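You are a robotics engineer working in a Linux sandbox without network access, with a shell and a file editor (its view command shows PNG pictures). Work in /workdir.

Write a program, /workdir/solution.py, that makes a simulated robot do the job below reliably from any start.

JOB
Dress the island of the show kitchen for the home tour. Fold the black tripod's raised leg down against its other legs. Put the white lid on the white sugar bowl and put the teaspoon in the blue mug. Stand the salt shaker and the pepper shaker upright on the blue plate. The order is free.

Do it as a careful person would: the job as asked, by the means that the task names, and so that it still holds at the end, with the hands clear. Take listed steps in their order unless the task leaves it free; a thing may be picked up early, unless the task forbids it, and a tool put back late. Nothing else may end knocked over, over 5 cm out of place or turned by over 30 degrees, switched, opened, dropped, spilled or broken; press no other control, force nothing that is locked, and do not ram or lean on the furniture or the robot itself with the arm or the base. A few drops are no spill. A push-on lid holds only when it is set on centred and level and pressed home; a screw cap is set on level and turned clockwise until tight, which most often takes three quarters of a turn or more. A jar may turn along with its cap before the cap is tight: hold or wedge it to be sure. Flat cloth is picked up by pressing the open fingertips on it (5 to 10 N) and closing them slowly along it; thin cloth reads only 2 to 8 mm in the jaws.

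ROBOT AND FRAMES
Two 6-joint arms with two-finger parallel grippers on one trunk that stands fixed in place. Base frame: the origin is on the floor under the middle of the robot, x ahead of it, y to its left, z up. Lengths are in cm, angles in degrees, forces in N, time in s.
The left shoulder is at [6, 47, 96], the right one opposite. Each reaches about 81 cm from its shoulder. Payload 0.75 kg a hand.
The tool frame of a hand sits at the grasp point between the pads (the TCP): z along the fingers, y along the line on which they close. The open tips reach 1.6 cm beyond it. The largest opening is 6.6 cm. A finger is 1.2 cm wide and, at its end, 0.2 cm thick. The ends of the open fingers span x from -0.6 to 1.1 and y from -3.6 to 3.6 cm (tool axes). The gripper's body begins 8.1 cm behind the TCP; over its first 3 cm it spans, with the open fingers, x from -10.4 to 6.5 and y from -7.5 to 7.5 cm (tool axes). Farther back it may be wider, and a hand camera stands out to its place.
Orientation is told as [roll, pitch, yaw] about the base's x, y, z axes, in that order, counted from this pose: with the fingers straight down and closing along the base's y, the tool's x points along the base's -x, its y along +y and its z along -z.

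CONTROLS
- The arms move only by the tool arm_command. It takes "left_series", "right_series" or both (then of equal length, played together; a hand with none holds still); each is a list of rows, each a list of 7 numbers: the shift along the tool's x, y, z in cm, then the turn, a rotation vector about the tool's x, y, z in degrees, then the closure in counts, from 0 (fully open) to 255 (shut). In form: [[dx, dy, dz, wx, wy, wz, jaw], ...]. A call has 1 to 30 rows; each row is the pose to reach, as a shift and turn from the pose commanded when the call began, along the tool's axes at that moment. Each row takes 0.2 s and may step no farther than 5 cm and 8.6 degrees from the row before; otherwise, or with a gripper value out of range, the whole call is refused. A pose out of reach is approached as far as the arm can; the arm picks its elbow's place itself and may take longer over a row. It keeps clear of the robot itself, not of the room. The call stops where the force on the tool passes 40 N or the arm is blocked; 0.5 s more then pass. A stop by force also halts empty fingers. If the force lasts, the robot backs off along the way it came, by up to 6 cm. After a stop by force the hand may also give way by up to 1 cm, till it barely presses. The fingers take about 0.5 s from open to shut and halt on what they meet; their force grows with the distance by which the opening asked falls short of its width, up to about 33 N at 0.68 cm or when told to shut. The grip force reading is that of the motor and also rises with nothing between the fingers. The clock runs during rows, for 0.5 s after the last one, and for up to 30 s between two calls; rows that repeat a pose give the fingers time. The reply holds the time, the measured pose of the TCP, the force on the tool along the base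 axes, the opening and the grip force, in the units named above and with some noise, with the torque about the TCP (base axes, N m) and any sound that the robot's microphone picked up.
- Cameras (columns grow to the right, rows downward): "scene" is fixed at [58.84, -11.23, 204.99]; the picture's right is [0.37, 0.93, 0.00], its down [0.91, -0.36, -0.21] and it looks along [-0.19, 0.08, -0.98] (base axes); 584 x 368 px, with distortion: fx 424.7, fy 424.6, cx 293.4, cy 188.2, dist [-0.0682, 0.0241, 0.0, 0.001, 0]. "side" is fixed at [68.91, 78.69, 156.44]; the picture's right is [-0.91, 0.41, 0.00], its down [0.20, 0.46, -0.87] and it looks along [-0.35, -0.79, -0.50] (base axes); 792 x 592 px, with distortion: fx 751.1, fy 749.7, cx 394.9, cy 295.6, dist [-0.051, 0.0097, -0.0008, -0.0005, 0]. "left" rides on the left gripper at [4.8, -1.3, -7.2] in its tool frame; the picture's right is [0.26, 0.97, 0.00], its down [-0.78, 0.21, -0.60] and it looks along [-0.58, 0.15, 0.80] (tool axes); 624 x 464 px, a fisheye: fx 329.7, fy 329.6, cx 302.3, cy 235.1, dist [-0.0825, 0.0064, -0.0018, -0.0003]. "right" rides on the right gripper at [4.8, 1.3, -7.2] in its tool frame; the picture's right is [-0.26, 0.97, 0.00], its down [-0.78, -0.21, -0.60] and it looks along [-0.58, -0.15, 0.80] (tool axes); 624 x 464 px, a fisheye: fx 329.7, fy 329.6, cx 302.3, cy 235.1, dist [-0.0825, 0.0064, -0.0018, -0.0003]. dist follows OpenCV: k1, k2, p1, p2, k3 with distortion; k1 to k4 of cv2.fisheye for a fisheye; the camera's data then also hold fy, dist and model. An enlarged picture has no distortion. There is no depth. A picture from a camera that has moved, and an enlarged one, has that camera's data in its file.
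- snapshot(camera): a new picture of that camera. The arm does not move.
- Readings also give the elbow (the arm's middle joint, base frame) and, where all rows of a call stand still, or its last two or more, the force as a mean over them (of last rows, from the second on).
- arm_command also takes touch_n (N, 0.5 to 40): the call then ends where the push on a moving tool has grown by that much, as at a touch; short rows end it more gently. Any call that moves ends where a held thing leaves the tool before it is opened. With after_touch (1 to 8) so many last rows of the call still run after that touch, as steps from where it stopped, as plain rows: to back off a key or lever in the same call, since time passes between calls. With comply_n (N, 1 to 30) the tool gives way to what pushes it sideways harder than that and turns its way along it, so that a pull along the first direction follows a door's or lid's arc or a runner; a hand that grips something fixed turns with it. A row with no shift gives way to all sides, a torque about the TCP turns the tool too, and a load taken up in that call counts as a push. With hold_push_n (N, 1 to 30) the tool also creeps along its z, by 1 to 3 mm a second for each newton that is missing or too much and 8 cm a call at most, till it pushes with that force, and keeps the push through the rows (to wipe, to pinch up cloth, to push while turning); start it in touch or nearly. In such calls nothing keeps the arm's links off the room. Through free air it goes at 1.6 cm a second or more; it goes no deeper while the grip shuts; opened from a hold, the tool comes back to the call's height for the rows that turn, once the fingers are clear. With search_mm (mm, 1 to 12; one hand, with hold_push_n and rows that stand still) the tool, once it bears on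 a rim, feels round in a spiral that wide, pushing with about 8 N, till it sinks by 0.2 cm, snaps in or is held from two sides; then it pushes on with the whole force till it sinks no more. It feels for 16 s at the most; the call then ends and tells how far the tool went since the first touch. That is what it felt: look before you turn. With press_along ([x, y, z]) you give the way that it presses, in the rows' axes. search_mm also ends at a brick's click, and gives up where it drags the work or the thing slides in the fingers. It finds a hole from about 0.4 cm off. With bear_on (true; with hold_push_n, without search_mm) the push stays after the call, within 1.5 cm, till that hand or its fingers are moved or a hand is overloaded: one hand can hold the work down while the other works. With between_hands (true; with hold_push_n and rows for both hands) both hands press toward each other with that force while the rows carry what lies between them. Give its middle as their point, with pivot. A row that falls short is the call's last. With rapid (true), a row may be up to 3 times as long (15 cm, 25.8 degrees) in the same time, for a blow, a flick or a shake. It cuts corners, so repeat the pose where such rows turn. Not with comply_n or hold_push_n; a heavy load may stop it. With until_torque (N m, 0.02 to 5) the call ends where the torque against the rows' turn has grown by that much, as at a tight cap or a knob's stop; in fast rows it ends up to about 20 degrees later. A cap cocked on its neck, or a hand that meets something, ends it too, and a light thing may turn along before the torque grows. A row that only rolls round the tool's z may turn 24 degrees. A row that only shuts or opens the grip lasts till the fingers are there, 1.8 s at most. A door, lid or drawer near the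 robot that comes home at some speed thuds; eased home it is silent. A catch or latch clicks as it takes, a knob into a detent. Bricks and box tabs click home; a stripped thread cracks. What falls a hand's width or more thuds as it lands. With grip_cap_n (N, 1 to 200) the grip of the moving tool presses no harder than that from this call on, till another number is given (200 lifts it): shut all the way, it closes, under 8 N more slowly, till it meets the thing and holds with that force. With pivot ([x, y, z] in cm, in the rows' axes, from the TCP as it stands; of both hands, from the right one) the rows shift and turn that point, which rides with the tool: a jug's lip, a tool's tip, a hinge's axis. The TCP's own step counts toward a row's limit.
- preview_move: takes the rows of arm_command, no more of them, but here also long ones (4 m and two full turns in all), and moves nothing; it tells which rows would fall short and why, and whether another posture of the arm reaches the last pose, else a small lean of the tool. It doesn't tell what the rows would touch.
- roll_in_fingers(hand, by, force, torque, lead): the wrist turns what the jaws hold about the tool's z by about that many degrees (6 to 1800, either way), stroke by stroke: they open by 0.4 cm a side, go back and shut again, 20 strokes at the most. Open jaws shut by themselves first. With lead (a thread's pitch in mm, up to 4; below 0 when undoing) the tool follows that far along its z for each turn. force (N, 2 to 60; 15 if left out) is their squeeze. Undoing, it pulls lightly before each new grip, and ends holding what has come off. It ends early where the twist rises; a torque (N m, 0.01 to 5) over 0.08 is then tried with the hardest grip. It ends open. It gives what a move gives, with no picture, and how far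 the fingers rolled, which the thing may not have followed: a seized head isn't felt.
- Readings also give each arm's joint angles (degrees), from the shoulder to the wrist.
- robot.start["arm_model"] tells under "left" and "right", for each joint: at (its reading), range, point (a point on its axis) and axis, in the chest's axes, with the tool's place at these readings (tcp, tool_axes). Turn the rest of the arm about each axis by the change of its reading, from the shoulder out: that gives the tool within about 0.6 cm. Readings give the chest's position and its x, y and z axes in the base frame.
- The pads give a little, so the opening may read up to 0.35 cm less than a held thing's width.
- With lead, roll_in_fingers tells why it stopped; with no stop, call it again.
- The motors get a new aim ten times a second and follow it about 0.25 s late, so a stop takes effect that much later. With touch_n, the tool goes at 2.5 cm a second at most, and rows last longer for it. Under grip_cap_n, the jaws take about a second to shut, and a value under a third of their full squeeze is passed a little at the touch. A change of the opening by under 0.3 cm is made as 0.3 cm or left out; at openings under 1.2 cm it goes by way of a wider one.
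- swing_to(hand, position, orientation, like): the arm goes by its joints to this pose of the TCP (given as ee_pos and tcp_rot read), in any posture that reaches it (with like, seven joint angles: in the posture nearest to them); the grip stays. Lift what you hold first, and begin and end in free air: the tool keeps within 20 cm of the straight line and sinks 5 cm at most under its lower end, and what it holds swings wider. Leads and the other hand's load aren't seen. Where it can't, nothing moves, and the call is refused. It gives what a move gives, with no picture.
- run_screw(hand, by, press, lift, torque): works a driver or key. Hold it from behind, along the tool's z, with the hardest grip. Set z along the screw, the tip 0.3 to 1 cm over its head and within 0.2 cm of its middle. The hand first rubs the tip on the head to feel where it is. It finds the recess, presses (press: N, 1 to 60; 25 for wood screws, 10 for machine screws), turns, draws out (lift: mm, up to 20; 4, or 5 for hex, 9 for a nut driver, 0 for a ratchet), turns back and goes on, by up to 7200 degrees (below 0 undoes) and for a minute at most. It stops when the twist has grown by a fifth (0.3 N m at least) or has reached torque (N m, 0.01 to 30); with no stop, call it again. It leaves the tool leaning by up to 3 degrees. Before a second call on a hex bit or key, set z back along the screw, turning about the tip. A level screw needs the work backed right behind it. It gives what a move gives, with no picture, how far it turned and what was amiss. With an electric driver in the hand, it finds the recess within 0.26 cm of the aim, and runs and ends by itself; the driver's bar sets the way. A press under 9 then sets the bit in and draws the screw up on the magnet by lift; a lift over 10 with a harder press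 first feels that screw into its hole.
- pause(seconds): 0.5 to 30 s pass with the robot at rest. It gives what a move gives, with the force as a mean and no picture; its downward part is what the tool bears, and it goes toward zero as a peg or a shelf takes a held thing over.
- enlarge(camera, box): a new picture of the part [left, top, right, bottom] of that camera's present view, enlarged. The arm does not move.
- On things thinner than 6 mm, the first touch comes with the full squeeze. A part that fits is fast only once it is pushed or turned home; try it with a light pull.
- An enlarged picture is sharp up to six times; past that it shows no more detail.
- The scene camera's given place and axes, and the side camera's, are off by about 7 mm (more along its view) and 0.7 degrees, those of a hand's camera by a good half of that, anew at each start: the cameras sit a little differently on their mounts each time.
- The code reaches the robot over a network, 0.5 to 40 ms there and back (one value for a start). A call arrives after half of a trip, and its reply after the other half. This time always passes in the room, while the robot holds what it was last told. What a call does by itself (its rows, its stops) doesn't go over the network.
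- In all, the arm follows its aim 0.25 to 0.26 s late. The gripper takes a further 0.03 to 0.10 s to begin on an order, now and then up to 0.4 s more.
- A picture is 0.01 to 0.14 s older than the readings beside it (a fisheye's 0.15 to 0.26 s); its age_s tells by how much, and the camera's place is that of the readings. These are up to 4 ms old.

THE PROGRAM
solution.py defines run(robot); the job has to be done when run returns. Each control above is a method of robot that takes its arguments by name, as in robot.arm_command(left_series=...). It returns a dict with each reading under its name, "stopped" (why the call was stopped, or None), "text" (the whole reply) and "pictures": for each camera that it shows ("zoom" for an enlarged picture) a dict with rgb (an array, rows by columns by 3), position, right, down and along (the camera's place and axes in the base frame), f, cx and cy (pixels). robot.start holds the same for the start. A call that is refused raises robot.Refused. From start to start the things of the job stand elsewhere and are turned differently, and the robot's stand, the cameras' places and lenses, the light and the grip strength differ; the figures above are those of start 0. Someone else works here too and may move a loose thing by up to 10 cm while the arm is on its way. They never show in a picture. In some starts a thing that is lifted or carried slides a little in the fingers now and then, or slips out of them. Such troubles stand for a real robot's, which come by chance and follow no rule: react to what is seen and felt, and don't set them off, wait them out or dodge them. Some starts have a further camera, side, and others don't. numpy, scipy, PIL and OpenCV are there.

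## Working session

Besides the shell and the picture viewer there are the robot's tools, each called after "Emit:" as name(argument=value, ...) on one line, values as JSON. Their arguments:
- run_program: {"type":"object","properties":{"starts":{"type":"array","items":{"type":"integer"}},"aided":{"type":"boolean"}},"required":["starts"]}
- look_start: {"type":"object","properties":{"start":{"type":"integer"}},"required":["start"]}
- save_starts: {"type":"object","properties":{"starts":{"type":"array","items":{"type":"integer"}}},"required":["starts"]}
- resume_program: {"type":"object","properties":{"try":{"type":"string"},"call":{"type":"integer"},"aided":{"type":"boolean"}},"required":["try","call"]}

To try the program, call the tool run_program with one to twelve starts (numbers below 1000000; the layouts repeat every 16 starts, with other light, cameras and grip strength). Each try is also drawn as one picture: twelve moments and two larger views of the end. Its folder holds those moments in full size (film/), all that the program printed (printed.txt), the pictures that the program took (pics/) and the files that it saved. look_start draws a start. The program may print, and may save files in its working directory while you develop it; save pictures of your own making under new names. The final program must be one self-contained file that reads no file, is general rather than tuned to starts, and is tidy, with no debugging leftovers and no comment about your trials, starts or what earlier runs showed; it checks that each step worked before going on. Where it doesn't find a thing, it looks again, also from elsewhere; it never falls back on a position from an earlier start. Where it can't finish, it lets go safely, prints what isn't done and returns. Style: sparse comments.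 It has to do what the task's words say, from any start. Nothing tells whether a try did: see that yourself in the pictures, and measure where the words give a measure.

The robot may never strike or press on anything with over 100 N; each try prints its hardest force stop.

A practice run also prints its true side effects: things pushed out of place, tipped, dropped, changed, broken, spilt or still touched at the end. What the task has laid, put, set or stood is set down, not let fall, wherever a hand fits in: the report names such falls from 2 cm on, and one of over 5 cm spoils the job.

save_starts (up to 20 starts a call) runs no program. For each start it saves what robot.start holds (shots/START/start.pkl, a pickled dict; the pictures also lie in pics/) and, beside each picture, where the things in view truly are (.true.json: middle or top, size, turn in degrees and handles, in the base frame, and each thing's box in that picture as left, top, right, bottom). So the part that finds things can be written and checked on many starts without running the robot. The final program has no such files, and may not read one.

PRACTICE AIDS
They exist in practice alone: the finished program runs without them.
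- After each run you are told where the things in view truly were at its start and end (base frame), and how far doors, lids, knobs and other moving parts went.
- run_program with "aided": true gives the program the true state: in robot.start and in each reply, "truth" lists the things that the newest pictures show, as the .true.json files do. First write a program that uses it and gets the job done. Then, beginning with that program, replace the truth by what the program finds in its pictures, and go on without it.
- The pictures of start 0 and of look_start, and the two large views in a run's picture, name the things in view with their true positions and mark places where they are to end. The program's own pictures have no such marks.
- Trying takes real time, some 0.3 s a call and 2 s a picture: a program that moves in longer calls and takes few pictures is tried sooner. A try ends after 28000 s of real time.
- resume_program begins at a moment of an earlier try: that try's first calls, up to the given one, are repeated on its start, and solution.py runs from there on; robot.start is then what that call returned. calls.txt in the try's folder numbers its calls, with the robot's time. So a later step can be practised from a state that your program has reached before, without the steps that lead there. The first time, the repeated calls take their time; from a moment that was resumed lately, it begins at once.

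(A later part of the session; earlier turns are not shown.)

View /workdir/dev/m.png

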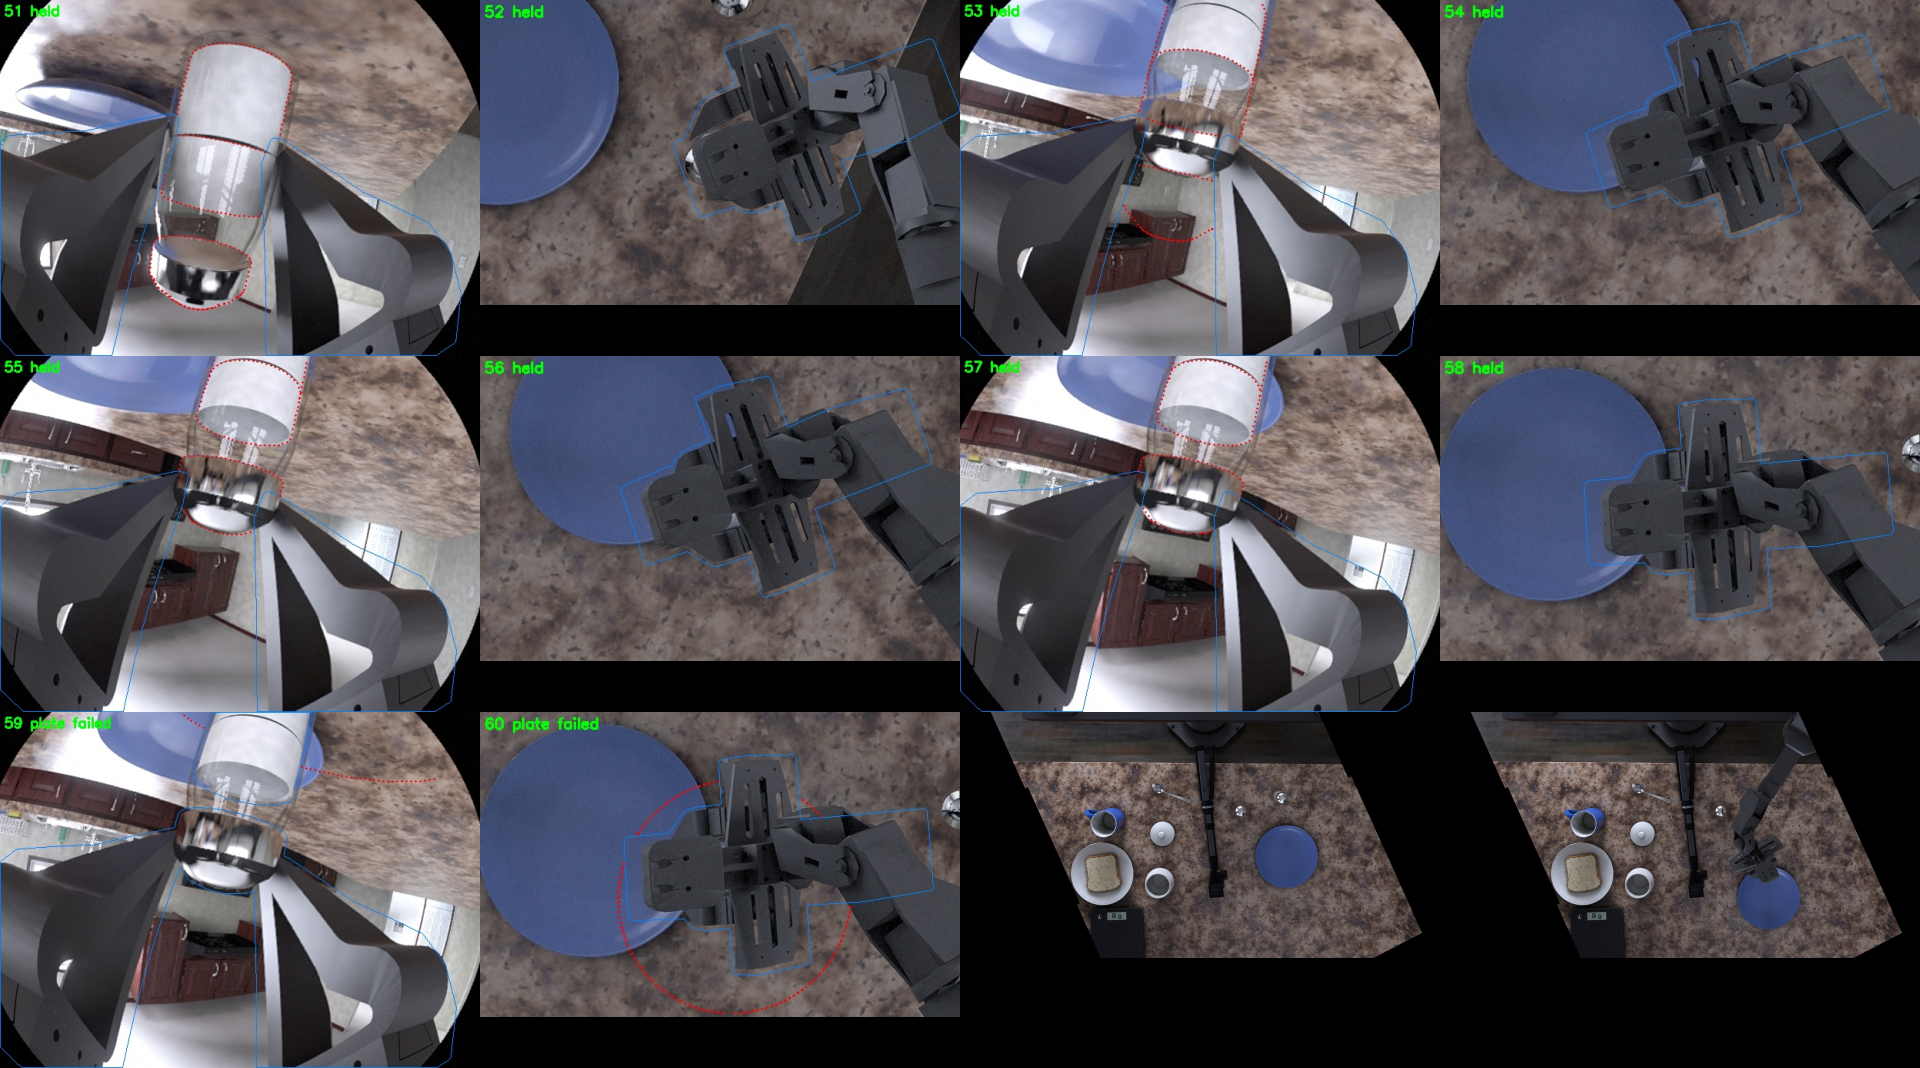

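```bash
cd /workdir; cat dev/src/20_arm.py
```

```text
# ---------------------------------------------------------------- arms

UPPER_ARM, FOREARM, HAND_LENGTH, UPPER_ARM_LEAN = 30.585, 30.0, 20.0, 11.22
WRIST_TO_TOOL = np.array([[0.0, 0, 1], [0, 1, 0], [-1, 0, 0]])
JOINT_LOW = np.array([-150, -70, 28, -150, 12, -168])
JOINT_HIGH = np.array([150, 66, 165, 150, 122, 168])
FULL_GAP = 6.6

# A joint rests short of its aim by SAG per N m of weight, give or take its friction.
SAG = np.array([0, 0.192, 0.1, 0, 0.3, 0])
FRICTION = np.array([0.18, 0.3, 0.2, 0.12, 0.15, 0.15])
FRICTION_PER_LOAD = np.array([0, 0.094, 0.043, 0, 0.15, 0])
# With the elbow straighter than this, opposed friction in shoulder and elbow reads as a collision.
STRETCHED = 54.0

# Calibration of an arm: joint offsets, bending per N m, camera mount, place of the shoulder.
CALIBRATION_PRIOR = np.r_[[1.5, 1, 1, 3, 3, 3], [0.08, 0.1, 0.3], [0.45] * 3, [0.25] * 3, [0.05] * 3]


class Arm:
    """One arm. Joints are waist, shoulder, elbow, forearm roll, wrist pitch and tool roll."""

    def __init__(self, robot, side):
        self.robot, self.side = robot, side
        self.outward = 1 if side == "left" else -1
        self.signs = np.array([-self.outward, 1, 1, -self.outward, 1, -self.outward])
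        start = robot.start
        self.shoulder = np.add(start["arm_model"][side]["point"][1], start["chest position"])
        self.calibration = np.zeros(len(CALIBRATION_PRIOR))
        self.sightings = []
        self.learned = {1: np.zeros(6), 0: np.zeros(6), -1: np.zeros(6)}
        self.senses = np.zeros(6, int)
        self.jaw, self.load = 0, None
        self.take_readings(start)
        self.aim, self.aim_known = self.chain(self.read)[0], False
        self.mount = self.aim.inverse() @ View(start["pictures"][side]).pose

    def chain(self, q):
        """Nominal tool pose, and a point on each joint's axis with its direction."""
        waist = rot_z(q[0])
        elbow = self.shoulder + waist @ rot_y(q[1] + UPPER_ARM_LEAN)[:, 2] * UPPER_ARM
        forearm = waist @ rot_y(q[1] + q[2] - 90)
        wrist = elbow + forearm[:, 0] * FOREARM
        rolled = forearm @ rot_x(q[3])
        tool = rolled @ rot_y(q[4]) @ rot_x(q[5]) @ WRIST_TO_TOOL
        points = np.array([self.shoulder, self.shoulder, elbow, wrist, wrist, wrist])
        axes = np.array([UP, waist[:, 1], waist[:, 1], forearm[:, 0], rolled[:, 1], tool[:, 2]])
        return Pose(wrist + tool[:, 2] * HAND_LENGTH, tool), points, axes

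    def solve(self, pose):
        """Nominal joints for a tool pose, elbow up; None if it is too far."""
        wrist = pose.p - pose.R[:, 2] * HAND_LENGTH - self.shoulder
        far = norm(wrist)
        if not 12 < far < UPPER_ARM + FOREARM - 0.02:
            return None
        lift = math.acos((UPPER_ARM ** 2 + far ** 2 - FOREARM ** 2) / (2 * UPPER_ARM * far))
        bend = math.acos((far ** 2 - UPPER_ARM ** 2 - FOREARM ** 2) / (2 * UPPER_ARM * FOREARM))
        shoulder = math.degrees(math.acos(wrist[2] / far) - lift) - UPPER_ARM_LEAN
        elbow = math.degrees(bend) + UPPER_ARM_LEAN
        m = (rot_z(heading(wrist)) @ rot_y(shoulder + elbow - 90)).T @ pose.R @ WRIST_TO_TOOL.T
        pitch = math.degrees(math.acos(np.clip(m[0, 0], -1, 1)))
        return np.array([heading(wrist), shoulder, elbow, heading([-m[2, 0], m[1, 0]]), pitch,
                         heading([m[0, 2], m[0, 1]])])

    def weights(self, q):
        """Torque of the arm's own weight about each joint, in N m."""
        tool, points, axes = self.chain(q)
        middles = np.array([(points[1] + points[2]) / 2, (points[2] + points[3]) / 2, points[3] + 8 * tool.R[:, 2]])
        carried = np.array([[1, 1, 1]] * 2 + [[0, 1, 1]] + [[0, 0, 1]] * 3) * [0.8, 0.8, 0.9]
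        levers = carried @ middles - carried.sum(1)[:, None] * points
        return 0.0981 * (axes[:, 1] * levers[:, 0] - axes[:, 0] * levers[:, 1])

    def joint_errors(self, q, calibration):
        return calibration[:6] + np.insert(calibration[6:9], [0, 2, 3], 0) * self.weights(q)

    def true_pose(self, read, calibration=None):
        calibration = self.calibration if calibration is None else calibration
        return self.chain(read + self.joint_errors(read, calibration))[0].shifted(calibration[15:])

    def camera_pose(self, read, calibration):
        return self.true_pose(read, calibration) @ self.mount.nudged(calibration[9:15])

    def joints_for(self, pose):
        """The readings at which the tool truly has this pose; None if it cannot get there."""
        q = self.solve(pose.shifted(-self.calibration[15:]))
        if q is None:
            return None
        q = q - self.joint_errors(q, self.calibration)
        return q if ((q > JOINT_LOW) & (q < JOINT_HIGH)).all() else None

    @property
    def pose(self):
        return self.true_pose(self.read)

    def take_readings(self, reply):
        q = np.delete(reply[self.side + "_joint angles"], 2) * self.signs
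        turn = Rotation.from_euler("xyz", reply[self.side + "_tcp_rot"], degrees=True).as_matrix() @ FINGERS_DOWN
        tool, points, axes = self.chain(q)
        jacobian = np.r_[np.radians(np.cross(axes, tool.p - points).T) / 0.015, axes.T / 0.1, np.eye(6) / 0.08]
        error = np.r_[(reply[self.side + "_ee_pos"] - tool.p) / 0.015, to_rotvec(turn @ tool.R.T) / 0.1, np.zeros(6)]
        self.read = q + np.linalg.lstsq(jacobian, error, rcond=None)[0]
        self.gap = reply[self.side + "_finger_gap"]

    def aim_for(self, q, senses):
        """The aim that brings the joints to rest at q when they get there turning in these senses."""
        load = self.weights(q)
        learned = np.array([self.learned[s][j] for j, s in enumerate(senses)])
        return q - SAG * load + senses * (FRICTION + FRICTION_PER_LOAD * np.abs(load)) + learned

    def swing(self, q):
        """A free-air move to an absolute pose, after which the commanded pose is known."""
        senses = np.sign(q - self.read).astype(int)
        aim = self.aim_for(q, senses)
        tool = self.chain(aim)[0]
        angles = Rotation.from_matrix(tool.R @ FINGERS_DOWN).as_euler("xyz", degrees=True)
        self.command(self.robot.swing_to, hand=self.side, position=tool.p.tolist(), orientation=angles.tolist(),
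                     like=np.insert(aim * self.signs, 2, 0).tolist())
        self.aim, self.aim_known, self.senses = tool, True, senses

    def command(self, control, **arguments):
        try:
            reply = control(**arguments)
        except self.robot.Refused as refusal:
            raise Trouble(f"the {self.side} arm refused: {refusal}") from refusal
        self.take_readings(reply)
        if reply["stopped"]:
            self.senses = np.zeros(6, int)
            self.aim, self.aim_known = self.chain(self.read - 0.6 * SAG * self.weights(self.read))[0], False
            if "left the tool" in reply["stopped"]:
                self.load = None
            raise Trouble(f"the {self.side} arm stopped: {reply['stopped']}")

    def send(self, aims):
        """Command a list of (tool pose, jaw) pairs, cut into rows and calls that the robot takes."""
        rows, last = [], self.aim
        for pose, jaw in aims:
            count = math.ceil(max(norm(pose.p - last.p) / 4.5, norm(to_rotvec(pose.R @ last.R.T)) / 8, 1e-9))
            rows += [(last.towards(pose, (k + 1) / count), jaw) for k in range(count)]
            last = pose
        for part in np.array_split(np.arange(len(rows)), math.ceil(len(rows) / 30)):
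            back = self.aim.inverse()
            steps = [(back @ rows[k][0], rows[k][1]) for k in part]
            series = [[*step.p.tolist(), *to_rotvec(step.R).tolist(), int(jaw)] for step, jaw in steps]
            self.jaw = rows[part[-1]][1]
            self.command(self.robot.arm_command, **{self.side + "_series": series})
            self.aim = rows[part[-1]][0]

    def follow(self, path, learn=True):
        """Drive the readings through a list of joint vectors, one a row, allowing for friction."""
        aims, last, senses = [], self.read, self.senses
        for q in path:
            turning = np.abs(q - last) > 0.02
            senses = np.where(turning, np.sign(q - last), senses).astype(int)
            if min(q[2], last[2]) < STRETCHED and senses[1] * senses[2] < 0:
                stairs, senses = self.stairs(last, q, senses)
                aims += stairs
            else:
                aims.append(self.aim_for(q, senses))
            last = q
        self.send([(self.chain(aim)[0], self.jaw) for aim in aims + aims[-1:] * 2])
        self.senses = senses
        if learn and not self.aim_known:
            self.aim = self.chain(self.aim_for(self.read, senses))[0]
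        elif learn:
            for j, sense in enumerate(senses):
                lesson = 0.7 * np.clip(last[j] - self.read[j], -0.5, 0.5) * abs(sense)
                self.learned[sense][j] = np.clip(self.learned[sense][j] + lesson, -0.8, 0.8)

    def hurry(self, path):
        """Follow a path through free air, twice as fast in its middle."""
        self.follow([q for k, q in enumerate(path) if k % 2 or not 3 <= k < len(path) - 6])

    def stairs(self, start, end, senses):
        """Turn shoulder and elbow by turns, the one that lifts the hand first, the other relaxed."""
        first, second = (1, 2) if senses[1] < 0 else (2, 1)
        count = math.ceil(max(min(abs(end - start)[1:3]), 0.01) / 0.6)
        aims = []
        for k in range(count):
            before, after = (start + (end - start) * share / count for share in (k, k + 1))
            halfway = after.copy()
            halfway[second] = before[second]
            for q, resting in ((halfway, second), (after, first)):
                state = np.where(np.arange(6) == resting, 0, senses)
                aims += [self.aim_for(q, state)] * 2
        return aims, state

    def line(self, goal, step=1.0):
        """Joint vectors along the straight line to a pose, slowing toward its end."""
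        here = self.pose
        length = max(norm(goal.p - here.p) / step, norm(to_rotvec(goal.R @ here.R.T)) / (4 * step))
        count = math.ceil(length + 1.5) if length > 0.3 else 1
        shares = 1 - np.linspace(1, 0, count + 1)[1:] ** 1.5
        path = [self.joints_for(here.towards(goal, share)) for share in shares]
        if any(q is None for q in path) or np.abs(np.diff([self.read] + path, axis=0)).max() > 40:
            raise Trouble(f"the {self.side} arm cannot move straight there")
        return path

    def move(self, goal, step=1.0, within=None, learn=True):
        """Move straight to a pose; with within, correct until the tool is that near or something holds it up."""
        self.follow(self.line(goal, step), learn)
        for _ in range(3 if within else 0):
            before = self.pose.p
            if norm(goal.p - before) < within:
                break
            self.follow(self.line(goal), learn)
            if abs(self.pose.p[2] - before[2]) < 0.02 and 0 < before[2] - goal.p[2] < 0.3:
                goal = goal.shifted((before[2] - goal.p[2]) * UP)

    def open_to(self, gap, rows=1):
        jaws = np.linspace(self.jaw, 255 * (1 - gap / FULL_GAP), rows + 1)[1:]
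        self.send([(self.aim, round(jaw)) for jaw in jaws])

    def picture(self):
        """A picture of the hand camera, and the readings that go with it."""
        view = View(self.robot.snapshot(camera=self.side)["pictures"][self.side])
        return view, self.solve(view.pose @ self.mount.inverse())

    def sight_errors(self, calibration, move_points=None):
        """By how much the matched rays miss their points on the counter, in standard deviations."""
        errors = []
        for read, rays, points in self.sightings:
            camera = self.camera_pose(read, calibration)
            towards = ((move_points(points) if move_points else points) - camera.p) @ camera.R
            spread = np.hypot(0.0015, 0.04 / norm(towards))
            miss = (unit(towards) - rays) / spread[:, None]
            errors.append((miss / (1 + np.square(miss).mean() / 4) ** 0.25).ravel())
        return np.concatenate(errors + [calibration / CALIBRATION_PRIOR])

    def refit(self):
        self.calibration = least_squares(self.sight_errors, self.calibration, x_scale=CALIBRATION_PRIOR, max_nfev=8).x

    def sight(self, grain, view, read, rough=False):
        """Keep what a picture shows of the counter's grain, if anything."""
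        found = grain.locate(view.placed(self.camera_pose(read, self.calibration)), rough)
        if found:
            self.sightings.append((read, *found))
        return found is not None

    def look(self, grain):
        """A new picture at the camera's true pose; it also refines the calibration."""
        view, read = self.picture()
        if self.sight(grain, view, read):
            self.refit()
        return view.placed(self.camera_pose(read, self.calibration))


def calibrate_overhead(arms, given, mapped):
    """Fit the overhead camera's pose, near the given one, together with both arms.

    The arms' sightings refer to a map that was made with the camera at mapped.
    """
    prior = np.array([0.5, 0.5, 1.0, 0.5, 0.5, 0.5])

    def mover(change):
        pose = given.nudged(change)
        return lambda points: meet_plane(pose.p, (points - mapped.p) @ mapped.R @ pose.R.T, TOP)

    def errors(x):
        parts = [arm.sight_errors(c, mover(x[:6])) for arm, c in zip(arms, np.split(x[6:], len(arms)))]
        return np.concatenate(parts + [x[:6] / prior])

    start = np.concatenate([mapped.p - given.p, to_rotvec(mapped.R @ given.R.T)] + [arm.calibration for arm in arms])
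    x = least_squares(errors, start, x_scale=np.r_[prior, np.tile(CALIBRATION_PRIOR, len(arms))], max_nfev=15).x
    for arm, calibration in zip(arms, np.split(x[6:], len(arms))):
        arm.calibration = calibration
        arm.sightings = [(read, rays, mover(x[:6])(points)) for read, rays, points in arm.sightings]
    return given.nudged(x[:6])


def calibrate(arms, mosaic, pictures):
    """Match each arm's pictures roughly, then all anew from the joint fit; returns the overhead camera's pose."""
    pose = mosaic.pose
    for rough in (True, False):
        grain = GrainMap(mosaic.placed(pose))
        for arm, its_pictures in zip(arms, pictures):
            arm.sightings = []
            for view, read in its_pictures:
                if arm.sight(grain, view, read, rough) and rough:
                    arm.refit()
        pose = calibrate_overhead(arms, mosaic.pose, pose)
    return pose
```

```bash
cd /workdir; cat dev/src/15_shapes.py | sed -n 95,256p; cat dev/src/40_survey.py
```

```text
# The tripod's frame lies on the counter under its hub, x toward the head.
TRIPOD_AXIS = Pose(2.9 * UP, rot_y(-2.7))
LEG_LENGTH, LEG_BACK, LEG_ROLL = 18.2, 0.36, 9.8
LEG = Shape([bar(*[(-x, 0, 1.0, LEG_BACK) for x in np.linspace(0.5, LEG_LENGTH, 12)])], round=False)
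UPPER_LEG = replace(LEG, marks=lines_across((-15.95, -3.75, -3.25), 0.4, LEG_BACK, 16))


def leg_pose(opening, roll=0.0):
    """A leg's frame on the tripod: at its hinge, y along the hinge, the leg along -x, z out of its back."""
    return TRIPOD_AXIS @ Pose(np.zeros(3), rot_x(LEG_ROLL + roll)) @ Pose(1.43 * UP, rot_y(opening))


TRIPOD_BODY = lathe((1.5, -0.2), (1.85, 0.3), (1.85, 3.0), (1.35, 3.6), *[(1.35, x) for x in np.linspace(6, 18.6, 6)],
                    (1.15, 18.9), (1.15, 20.6), (0.6, 21.3), (0.6, 22), axes=rot_y(90))
TRIPOD_HEAD = bar((22, 0, 1.5, 1.3), (25, 0, 1.5, 1.3)) + bar((25.3, 0.8, 2.2, 4.9), (28.3, 0.8, 2.2, 4.9))
TRIPOD_PANELS = lines_across((3.95, 6.65, 8.8, 16.8), 0.7, 1.4, 16)
TRIPOD = Shape([[TRIPOD_AXIS.apply(part) for part in TRIPOD_BODY + TRIPOD_HEAD]
                + [leg_pose(*leg).apply(part) for leg in ((7.7, -120), (2.2, 120)) for part in LEG.parts]],
               ("dark",), round=False, marks=np.stack([TRIPOD_AXIS.apply(TRIPOD_PANELS[:, 0]), TRIPOD_PANELS[:, 1]], 1),
               unseen=[part + (23.4, 3, 0) for part in lathe((1.6, 3), (1.6, 5.5))])


def draw_parts(view, parts, pose, mask):
    """Fill the parts into the mask; returns the corners of each one's outline, as points and pixels."""
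    pixels = view.project(pose.apply(np.concatenate(parts))).astype(np.float32)
    hulls = []
    for part, flat in zip(parts, np.split(pixels, np.cumsum([len(part) for part in parts]))):
        corners = cv2.convexHull(flat, returnPoints=False)[:, 0]
        cv2.fillConvexPoly(mask, np.round(8 * flat[corners]).astype(np.int32), 1, shift=3)
        hulls.append((part[corners], flat[corners]))
    return hulls


def disc(radius):
    return cv2.getStructuringElement(cv2.MORPH_ELLIPSE, (2 * radius + 1, 2 * radius + 1))


def pick(image, pixels):
    """The image's values at the nearest pixels."""
    columns, rows = np.moveaxis(np.round(pixels).astype(int), -1, 0)
    return image[np.clip(rows, 0, image.shape[0] - 1), np.clip(columns, 0, image.shape[1] - 1)]


class Edges:
    """A view's edges, against which shapes are fitted; hidden masks what stands in front."""

    def __init__(self, view, hidden=None):
        self.view = view
        self.hidden = np.zeros(view.rgb.shape[:2], np.uint8) if hidden is None else hidden
        light = blur(np.log(view.rgb + np.float32(25)), 0.8)
        across, down = (cv2.Sobel(light, cv2.CV_32F, k, 1 - k, scale=1 / 8) for k in (1, 0))
        self.slopes = np.dstack([across, down])
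        slope = across + 1j * down
        self.directions = np.square(slope).sum(-1) / (np.square(np.abs(slope)).sum(-1) + 0.03 ** 2)

    def without(self, parts, pose, margin=5):
        """The same edges with these parts in front of them."""
        other, mask = copy.copy(self), np.zeros_like(self.hidden)
        draw_parts(self.view, parts, pose, mask)
        other.hidden = self.hidden | cv2.dilate(mask, disc(margin))
        return other

    def outline(self, shape, pose):
        """Points on the shape's outline, in its own frame, with their normals in the picture."""
        mask, found = np.zeros_like(self.hidden), [np.zeros((0, 5))]
        for layer in shape.layers:
            for points, pixels in draw_parts(self.view, layer, pose, mask):
                spans = np.roll(pixels, -1, 0) - pixels
                ends = np.cumsum(norm(spans))
                marks = np.arange(0.5, ends[-1], 2.0)
                side = np.searchsorted(ends, marks)
                share = (1 - (ends[side] - marks) / norm(spans[side]))[:, None]
                normals = unit(spans[side][:, ::-1] * [1, -1])
                free = pick(mask, pixels[side] + share * spans[side] + 2 * normals) == 0
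                found.append(np.c_[points[side] + share * (np.roll(points, -1, 0) - points)[side], normals][free])
        points, directions = np.reshape([*shape.marks, *shape.sheen], (-1, 2, 3)).swapaxes(0, 1)
        spans = self.view.project(pose.apply(points + 0.01 * directions)) - self.view.project(pose.apply(points))
        found = np.concatenate(found + [np.c_[points, unit(spans[:, ::-1] * [1, -1])]])
        return found[:, :3], found[:, 3:]

    def visible(self, pixels):
        return self.view.shows(pixels, 4) & (pick(self.hidden, pixels) == 0)

    def shown(self, shape, pose):
        """How many points of the outline are in sight."""
        return self.visible(self.view.project(pose.apply(self.outline(shape, pose)[0]))).sum()

    def agreement(self, shape, poses, smear=0):
        """How well the edges run along the shape at each of some nearby poses: near 1 if they do, near 0 by chance."""
        points, normals = (part[::1 + smear] for part in self.outline(shape, poses[0]))
        directions = ndimage.gaussian_filter(self.directions, smear) if smear else self.directions
        pixels = self.view.project([pose.apply(points) for pose in poses])
        along, seen = (pick(directions, pixels) * np.square(normals @ [1, -1j])).real, self.visible(pixels)
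        return (along * seen).sum(-1) / np.maximum(seen.sum(-1), 80 / (1 + smear))

    def nearest_edges(self, shape, pose, reach):
        """Points of the outline, their normals, and the edges found within reach of them."""
        points, normals = self.outline(replace(shape, sheen=()), pose)
        pixels = self.view.project(pose.apply(points))
        offsets = np.arange(-1.5 * reach, 1.5 * reach + 0.1, 0.5)
        probes = (pixels[:, None] + offsets[:, None] * normals[:, None]).astype(np.float32)
        slopes = cv2.remap(self.slopes, probes[..., 0], probes[..., 1], cv2.INTER_LINEAR)
        strength = norm(np.einsum("nskc,nk->nsc", slopes.reshape(len(pixels), -1, 2, 3), normals))
        peaks = (strength[:, 1:-1] >= strength[:, :-2]) & (strength[:, 1:-1] > strength[:, 2:])
        merit = np.sqrt(strength[:, 1:-1]) * peaks * np.exp(-0.5 * np.square(offsets[1:-1] / reach))
        rows, best = np.arange(len(pixels)), merit.argmax(1) + 1
        exact = offsets[best] + 0.5 * peak_offset(*(strength[rows, best + k] for k in (-1, 0, 1)))
        edges = pixels + np.clip(exact, -2 * reach, 2 * reach)[:, None] * normals
        clear = (merit.max(1) > 0.1) & self.visible(pixels)
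        return points[clear], normals[clear], edges[clear]


def fit_score(sights, shape, pose):
    return float(np.mean([edges.agreement(shape, [pose])[0] for edges in sights]))


def refine(sights, shape, placing, start, spread):
    """The parameters near start that put the outline of placing(parameters) on the pictures' edges."""
    x = np.array(start, float)
    for reach in (3, 2, 1.5):
        found = [(edges.view, *edges.nearest_edges(shape, placing(x), reach)) for edges in sights]

        def misses(trial):
            pose = placing(trial)
            return np.concatenate([((view.project(pose.apply(points)) - edges) * normals).sum(1, keepdims=True)
                                   for view, points, normals, edges in found])

        x = robust_fit(misses, x, (reach / 2,), prior=np.asarray(spread) / 4, anchor=np.zeros(len(x)))
    return x


def ranked_trials(sights, shape, placing, centre, spread, tries, smear=0):
    samples = 2 * qmc.Halton(len(spread), scramble=False).random(tries) - 1
    trials = np.r_[[centre], centre + samples * spread]
    poses = [placing(x) for x in trials]
    return trials[np.argsort(-sum(edges.agreement(shape, poses, smear) for edges in sights))]


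def search(sights, shape, placing, spread, tries=400):
    """The best fit, and its score, of a shape whose pose is placing(parameters), these within spread of zero."""
    starts = [np.zeros(len(spread))]
    for size in (1.0, 0.35):
        starts += list(ranked_trials(sights, shape, placing, starts[-1], size * np.array(spread), tries)[1::-1])
    fits = [refine(sights, shape, placing, x, spread) for x in starts] + starts[-1:]
    return max(((x, fit_score(sights, shape, placing(x))) for x in fits), key=lambda fit: fit[1])


def wide_search(sights, shape, placing, spread, peaks=4):
    """Like search, for a spread of many pixels: the best peaks in smeared edges are searched closely."""
    spread, fits = np.array(spread, float), []
    trials = ranked_trials(sights, shape, placing, np.zeros(len(spread)), spread, 2500, smear=4)
    for _ in range(peaks):
        centre = trials[0]
        x, score = search(sights, shape, lambda x: placing(centre + x), 0.2 * spread, tries=200)
        fits.append((centre + x, score))
        trials = trials[np.abs((trials - centre) / spread).max(1) > 0.25]
    return max(fits, key=lambda fit: fit[1])


def on_counter(pose):
    """A placing that shifts a pose along the counter and, given a third parameter, turns it."""
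    return lambda x: Pose(pose.p + [x[0], x[1], 0], rot_z(sum(x[2:])) @ pose.R)


# ---------------------------------------------------------------- finding things from above

COUNTER_COLOUR = np.array([1.14, 0.96, 0.9])


def ramp(value, low, high):
    return np.clip((value - low) / (high - low), 0, 1)


class Survey(Edges):
    """A picture from above, turned to look straight down, with the tone of each pixel."""

    def __init__(self, picture):
        grid, place = Grid(0.1), picture.pose.p
        view = picture.ideal((place[2] - TOP) / grid.step, (place[:2] - grid.low)[::-1] / grid.step)
        view.pose = Pose(place, np.array([[0.0, 1, 0], [1, 0, 0], [0, 0, -1]]))
        view.rgb, seen = picture.sample(grid.points(TOP))
        super().__init__(view)
        colours = blur(view.rgb, 1.0)
        middle = np.median(colours[240:500, 350:1250][seen[240:500, 350:1250]], 0)
        red, green, blue = np.moveaxis(np.log((colours + 4) / (middle + 4) * COUNTER_COLOUR, dtype=np.float32), -1, 0)
        plain = 1 - ramp(np.hypot(red - blue, 2 * green - red - blue), 0.13, 0.26)
        dark = 1 - ramp(green, -0.7, -0.2)
        bluish = ramp(blue - red, 0.25, 0.5)
        small = sum(tone - cv2.morphologyEx(blur(tone, 2), cv2.MORPH_OPEN, disc(26)) for tone in (plain, bluish))
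        contrast = blur(norm(self.slopes), 3)
        self.tones = {"grey": plain * seen, "white": plain * ramp(green, 0.05, 0.35), "dark": dark * seen,
                      "blue": bluish, "steel": np.clip(small, 0, 1) * (1 - dark)}
        self.tones["shade"] = self.tones["grey"] * (1 - self.tones["white"])
        self.tones["chrome"] = self.tones["steel"] * ramp(contrast, 0.03, 0.09)
        self.foreign = seen & ((plain * green > 0.4) | (green < -1.1) | (red - green > 0.7))
        self.claimed, self.spectra = np.zeros_like(self.hidden), {}

    def correlate(self, name, image, kernel):
        """The image's correlation with a kernel that is centred on pixel zero, at half the size."""
        if name not in self.spectra:
            self.spectra[name] = fft.fft2(sum(image[i::2, j::2] for i in (0, 1) for j in (0, 1)) / 4)
        return fft.ifft2(self.spectra[name] * np.conj(fft.fft2(kernel))).real

    def candidates(self, shape, count):
        """Poses at which the shape's top layer matches the picture's edges and tone best."""
        top = replace(shape, layers=shape.layers[:1])
        middle = np.array([np.clip(self.view.pose.p[0], 44, 56), self.view.pose.p[1], TOP])
        height = TOP + self.outline(top, Pose(middle))[0][:, 2].mean()
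        centre = self.view.project([*middle[:2], height])
        size = np.array(self.hidden.shape) // 2
        best, turns = np.zeros(size), np.zeros(size)
        for yaw in [0] if shape.round else range(0, 360, 2 if np.ptp(shape.points[:, 0]) > 20 else 4):
            pose = Pose(middle, rot_z(yaw))
            points, normals = self.outline(top, pose)
            columns, rows = np.round((self.view.project(pose.apply(points)) - centre) / 2).astype(int).T
            lines = np.zeros(size, np.complex64)
            np.add.at(lines, (rows, columns), np.square(normals @ [1, 1j]) / len(points))
            area = np.roll(self.tone_weights(top, pose)[0][::2, ::2], -np.round(centre[::-1] / 2).astype(int), (0, 1))
            tone = np.maximum(self.correlate(shape.tones[0], self.tones[shape.tones[0]], 4 * area), 0)
            match = (self.correlate("edges", self.directions, lines) + 0.3) * tone
            turns, best = np.where(match > best, yaw, turns), np.maximum(best, match)
        peaks = np.argwhere((best == ndimage.maximum_filter(best, 15)) & (best > 0.02))
        peaks = peaks[np.argsort(-best[tuple(peaks.T)])[:count]]
        rays = np.c_[(2 * peaks[:, ::-1] + 0.5 - self.view.centre) / self.view.focal, np.ones(len(peaks))]
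        places = meet_plane(self.view.pose.p, rays @ self.view.pose.R.T, height)
        return [Pose(np.r_[place[:2], TOP], rot_z(turns[tuple(peak)])) for place, peak in zip(places, peaks)]

    def tone_weights(self, shape, pose):
        """For each layer, weights that average over it; what surrounds a slim thing counts against it."""
        covered, weights = np.zeros_like(self.hidden), []
        for layer in shape.layers:
            before = covered.copy()
            draw_parts(self.view, layer, pose, covered)
            weights.append((covered - before) / np.float32(cv2.countNonZero(covered - before) + 1))
        if shape.tones[0] in ("steel", "chrome", "dark"):
            band = cv2.dilate(covered, disc(6)) - cv2.dilate(covered, disc(2))
            weights[0] -= band / np.float32(cv2.countNonZero(band) + 1)
        return weights

    def rating(self, shape, pose):
        shares = [np.vdot(self.tones[tone], w) for tone, w in zip(shape.tones, self.tone_weights(shape, pose))]
        in_sight = self.shown(shape, pose) / max(len(self.outline(shape, pose)[0]), 1)
        return fit_score([self], shape, pose) * min(shares) * in_sight

    def find(self, shape, least, count=8):
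        """The poses at which the shape is rated above least, best first."""
        rated = []
        for pose in self.candidates(shape, count):
            x, _ = search([self], shape, on_counter(pose), [0.6, 0.6] if shape.round else [0.8, 0.8, 4], tries=200)
            rated.append((self.rating(shape, on_counter(pose)(x)), on_counter(pose)(x)))
        found = []
        for rating, pose in sorted(rated, key=lambda entry: -entry[0]):
            if rating > least and all(norm(pose.p - other.p) > 3.5 for other in found):
                found.append(pose)
        return found

    def claim(self, shape, pose):
        """Keep what has been recognised from being taken for something else; of the plate, only the blue."""
        covered = np.zeros_like(self.hidden)
        draw_parts(self.view, shape.parts + shape.unseen, pose, covered)
        self.claimed |= cv2.dilate(covered, disc(8))
        taken = cv2.dilate(covered, disc(2)) * (self.tones["blue"] if shape is PLATE else 1)
        for tone in ("steel", "chrome"):
            self.tones[tone] = self.tones[tone] * (1 - taken)
            self.spectra.pop(tone, None)

    def first(self, shape, least):
        for pose in self.find(shape, least):
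            self.claim(replace(shape, unseen=[]) if shape is MUG else shape, pose)
            return pose
        return None

    def shakers(self, plate):
        """The two best fits of a cap with a shaker's body under it."""
        rated, camera = [], self.view.pose.p
        for cap in self.find(CAP, 0.08):
            foot, top = cap, cap.p + CAP_HEIGHT * UP
            if plate and norm((cap.p - plate.p)[:2]) < PLATE_FLAT + SHAKER_RADIUS:
                foot = Pose(meet_plane(camera, top - camera, top[2] + PLATE_FLOOR) - CAP_HEIGHT * UP)
            body = search([self], SHAKER, on_counter(foot), [0.3, 0.3], tries=100)[1]
            rated.append((self.rating(CAP, cap) * body, foot))
        return [foot for rating, foot in sorted(rated, key=lambda entry: -entry[0])[:2] if rating > 0.065]

    def toppled(self, plate):
        """A shaker that lies on its side, on the counter or on the plate."""
        pose = self.first(TOPPLED_FROM_ABOVE, 0.18)
        if pose is None or fit_score([self], TOPPLED_FROM_ABOVE, pose) < 0.37:
            return None
        return pose.shifted(PLATE_FLOOR * UP) if plate and norm(pose.p - plate.p) < 8 else pose

    def handle_turn(self, mug):
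        body = np.zeros_like(self.hidden)
        draw_parts(self.view, MUG.parts, mug, body)
        beyond = (self.tones["blue"] - 0.4) * (1 - cv2.dilate(body, disc(2)))

        def blueness(yaw):
            handle = np.zeros_like(body)
            draw_parts(self.view, MUG_HANDLE, Pose(mug.p, rot_z(yaw)), handle)
            return beyond[handle > 0].sum()

        return rot_z(max(range(0, 360, 4), key=blueness))

    def bowl_and_lid(self, covered):
        """The bowl's body and the lid on it, each fitted by itself."""
        seat = on_counter(covered.shifted(LID_SEAT * UP))
        lid = seat(search([self], LID, seat, [1.0, 1.0])[0])
        body, stand = replace(BOWL, layers=BOWL.layers[1:]), on_counter(covered)
        return stand(search([self.without(LID.parts, lid, 2)], body, stand, [1.0, 1.0])[0]), lid

    def mouth(self, mug):
        """The relative brightness of what shows within the mug's rim."""
        points = Grid(0.1, (-3.5, -3.5), (3.5, 3.5)).points(MUG_RIM)
        light = np.log(blur(self.view.sample(mug.p + points)[0].mean(-1), 1.0) + 12)[norm(points[..., :2]) < 3.1]
        return light - np.median(light)

    def leg_opening(self, tripod):
        return max(range(54), key=lambda opening: fit_score([self], UPPER_LEG, tripod @ leg_pose(opening)))

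    def clutter(self, beyond):
        """Posts round whatever else stands on the counter beyond some x; only a white plate is low."""
        plate = self.first(replace(PLATE, tones=("white",)), 0.15)
        posts = [[*plate.p[:2], 10.0, TOP + 3.5]] if plate else []
        grid = Grid(0.1)
        other = (blur(self.foreign, 4) > 0.5) & (self.claimed == 0) & (grid.points(TOP)[..., 0] > beyond)
        depth = cv2.distanceTransform(np.uint8(other), cv2.DIST_L2, 5)
        while depth.max() > 13:
            cell = np.unravel_index(depth.argmax(), depth.shape)
            posts.append([*grid.at(cell, 0)[:2], grid.step * depth[cell] + 1, TOP + 12])
            cv2.circle(depth, cell[::-1], int(depth[cell]) + 10, 0, -1)
        return Obstacles(posts)


@dataclass
class Things:
    """Where everything is; None or missing where it has not been found."""
    tripod: Pose = None
    opening: float = None
    folded: bool = False
    lid: Pose = None
    bowl: Pose = None
    covered: bool = False
    mug: Pose = None
    mouth: np.ndarray = None
    filled: bool = False
    spoon: Pose = None
    plate: Pose = None
    shakers: list = field(default_factory=list)
    toppled: list = field(default_factory=list)
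    clutter: Obstacles = Obstacles()

    def on_plate(self, shaker):
        return self.plate is not None and norm((shaker.p - self.plate.p)[:2]) < PLATE_FLAT - SHAKER_RADIUS / 2

    def loose_shakers(self):
        return [shaker for shaker in self.shakers if not self.on_plate(shaker)]

    def complete(self):
        needed = (self.tripod, self.bowl, self.lid or self.covered, self.mug, self.spoon or self.filled, self.plate)
        return all(needed) and len(self.shakers + self.toppled) == 2

    def add_missing(self, other):
        for keys in "tripod opening folded", "bowl covered", "lid", "mug filled", "spoon", "plate":
            if getattr(self, keys.split()[0]) is None:
                vars(self).update({key: getattr(other, key) for key in keys.split()})
        for mine, others in (self.shakers, other.shakers), (self.toppled, other.toppled):
            known = self.shakers + self.toppled
            mine += [new for new in others if all(norm(new.p - old.p) > 3.5 for old in known)][:2 - len(known)]

    def bodies(self, *without):
        things = [(TRIPOD, self.tripod), (LID, self.lid), (COVERED_BOWL if self.covered else BOWL, self.bowl),
                  (FILLED_MUG if self.filled else MUG, self.mug), (SPOON, self.spoon),
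                  (HOLLOW_PLATE if self.toppled else PLATE, self.plate),
                  *[(SHAKER, shaker) for shaker in self.shakers], *[(TOPPLED, shaker) for shaker in self.toppled]]
        if self.tripod and all(self.tripod is not other for other in without):
            things += [(LEG, self.tripod @ leg_pose(self.opening + doubt)) for doubt in (-4, 5)]
        return [(shape, pose) for shape, pose in things if pose and all(pose is not other for other in without)]

    def obstacles(self, *without):
        return sum(itertools.starmap(Obstacles.around, self.bodies(*without)), self.clutter)


def find_things(survey, witnessed, empty_mouth=None):
    """What a survey shows. It is too coarse to prove a step by itself; witnessed names those seen done close up."""
    things = Things(tripod=survey.first(TRIPOD, 0.15), mug=survey.first(MUG, 0.15), bowl=survey.first(BOWL, 0.45))
    if things.tripod:
        things.opening = survey.leg_opening(things.tripod)
        things.folded = "leg" in witnessed and things.opening < 15
        survey.claim(LEG, things.tripod @ leg_pose(things.opening))
    if things.mug:
        things.mug = Pose(things.mug.p, survey.handle_turn(things.mug))
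        survey.claim(MUG, things.mug)
        things.mouth = survey.mouth(things.mug)
        changed = empty_mouth is not None and np.sum(np.abs(things.mouth - empty_mouth) > 0.2) >= 5
        things.filled = changed or "teaspoon" in witnessed
    if things.bowl:
        things.lid = survey.first(LID, 0.55)
    elif covered := survey.first(COVERED_BOWL, 0.45):
        things.bowl, lid = survey.bowl_and_lid(covered)
        things.covered = "lid" in witnessed and norm((lid.p - things.bowl.p)[:2]) < 0.3
        things.lid = None if things.covered else lid.shifted(0.3 * UP)
    things.plate = survey.first(PLATE, 0.4)
    things.spoon = survey.first(SPOON, 0.36 if things.filled else 0.31)
    things.filled &= things.spoon is None
    things.shakers = survey.shakers(things.plate)
    for shaker in things.shakers:
        survey.claim(SHAKER, shaker)
    while len(things.shakers + things.toppled) < 2 and (shaker := survey.toppled(things.plate)):
        things.toppled.append(shaker)
    things.clutter = survey.clutter(things.tripod.p[0] if things.tripod else 45)
    return things
```

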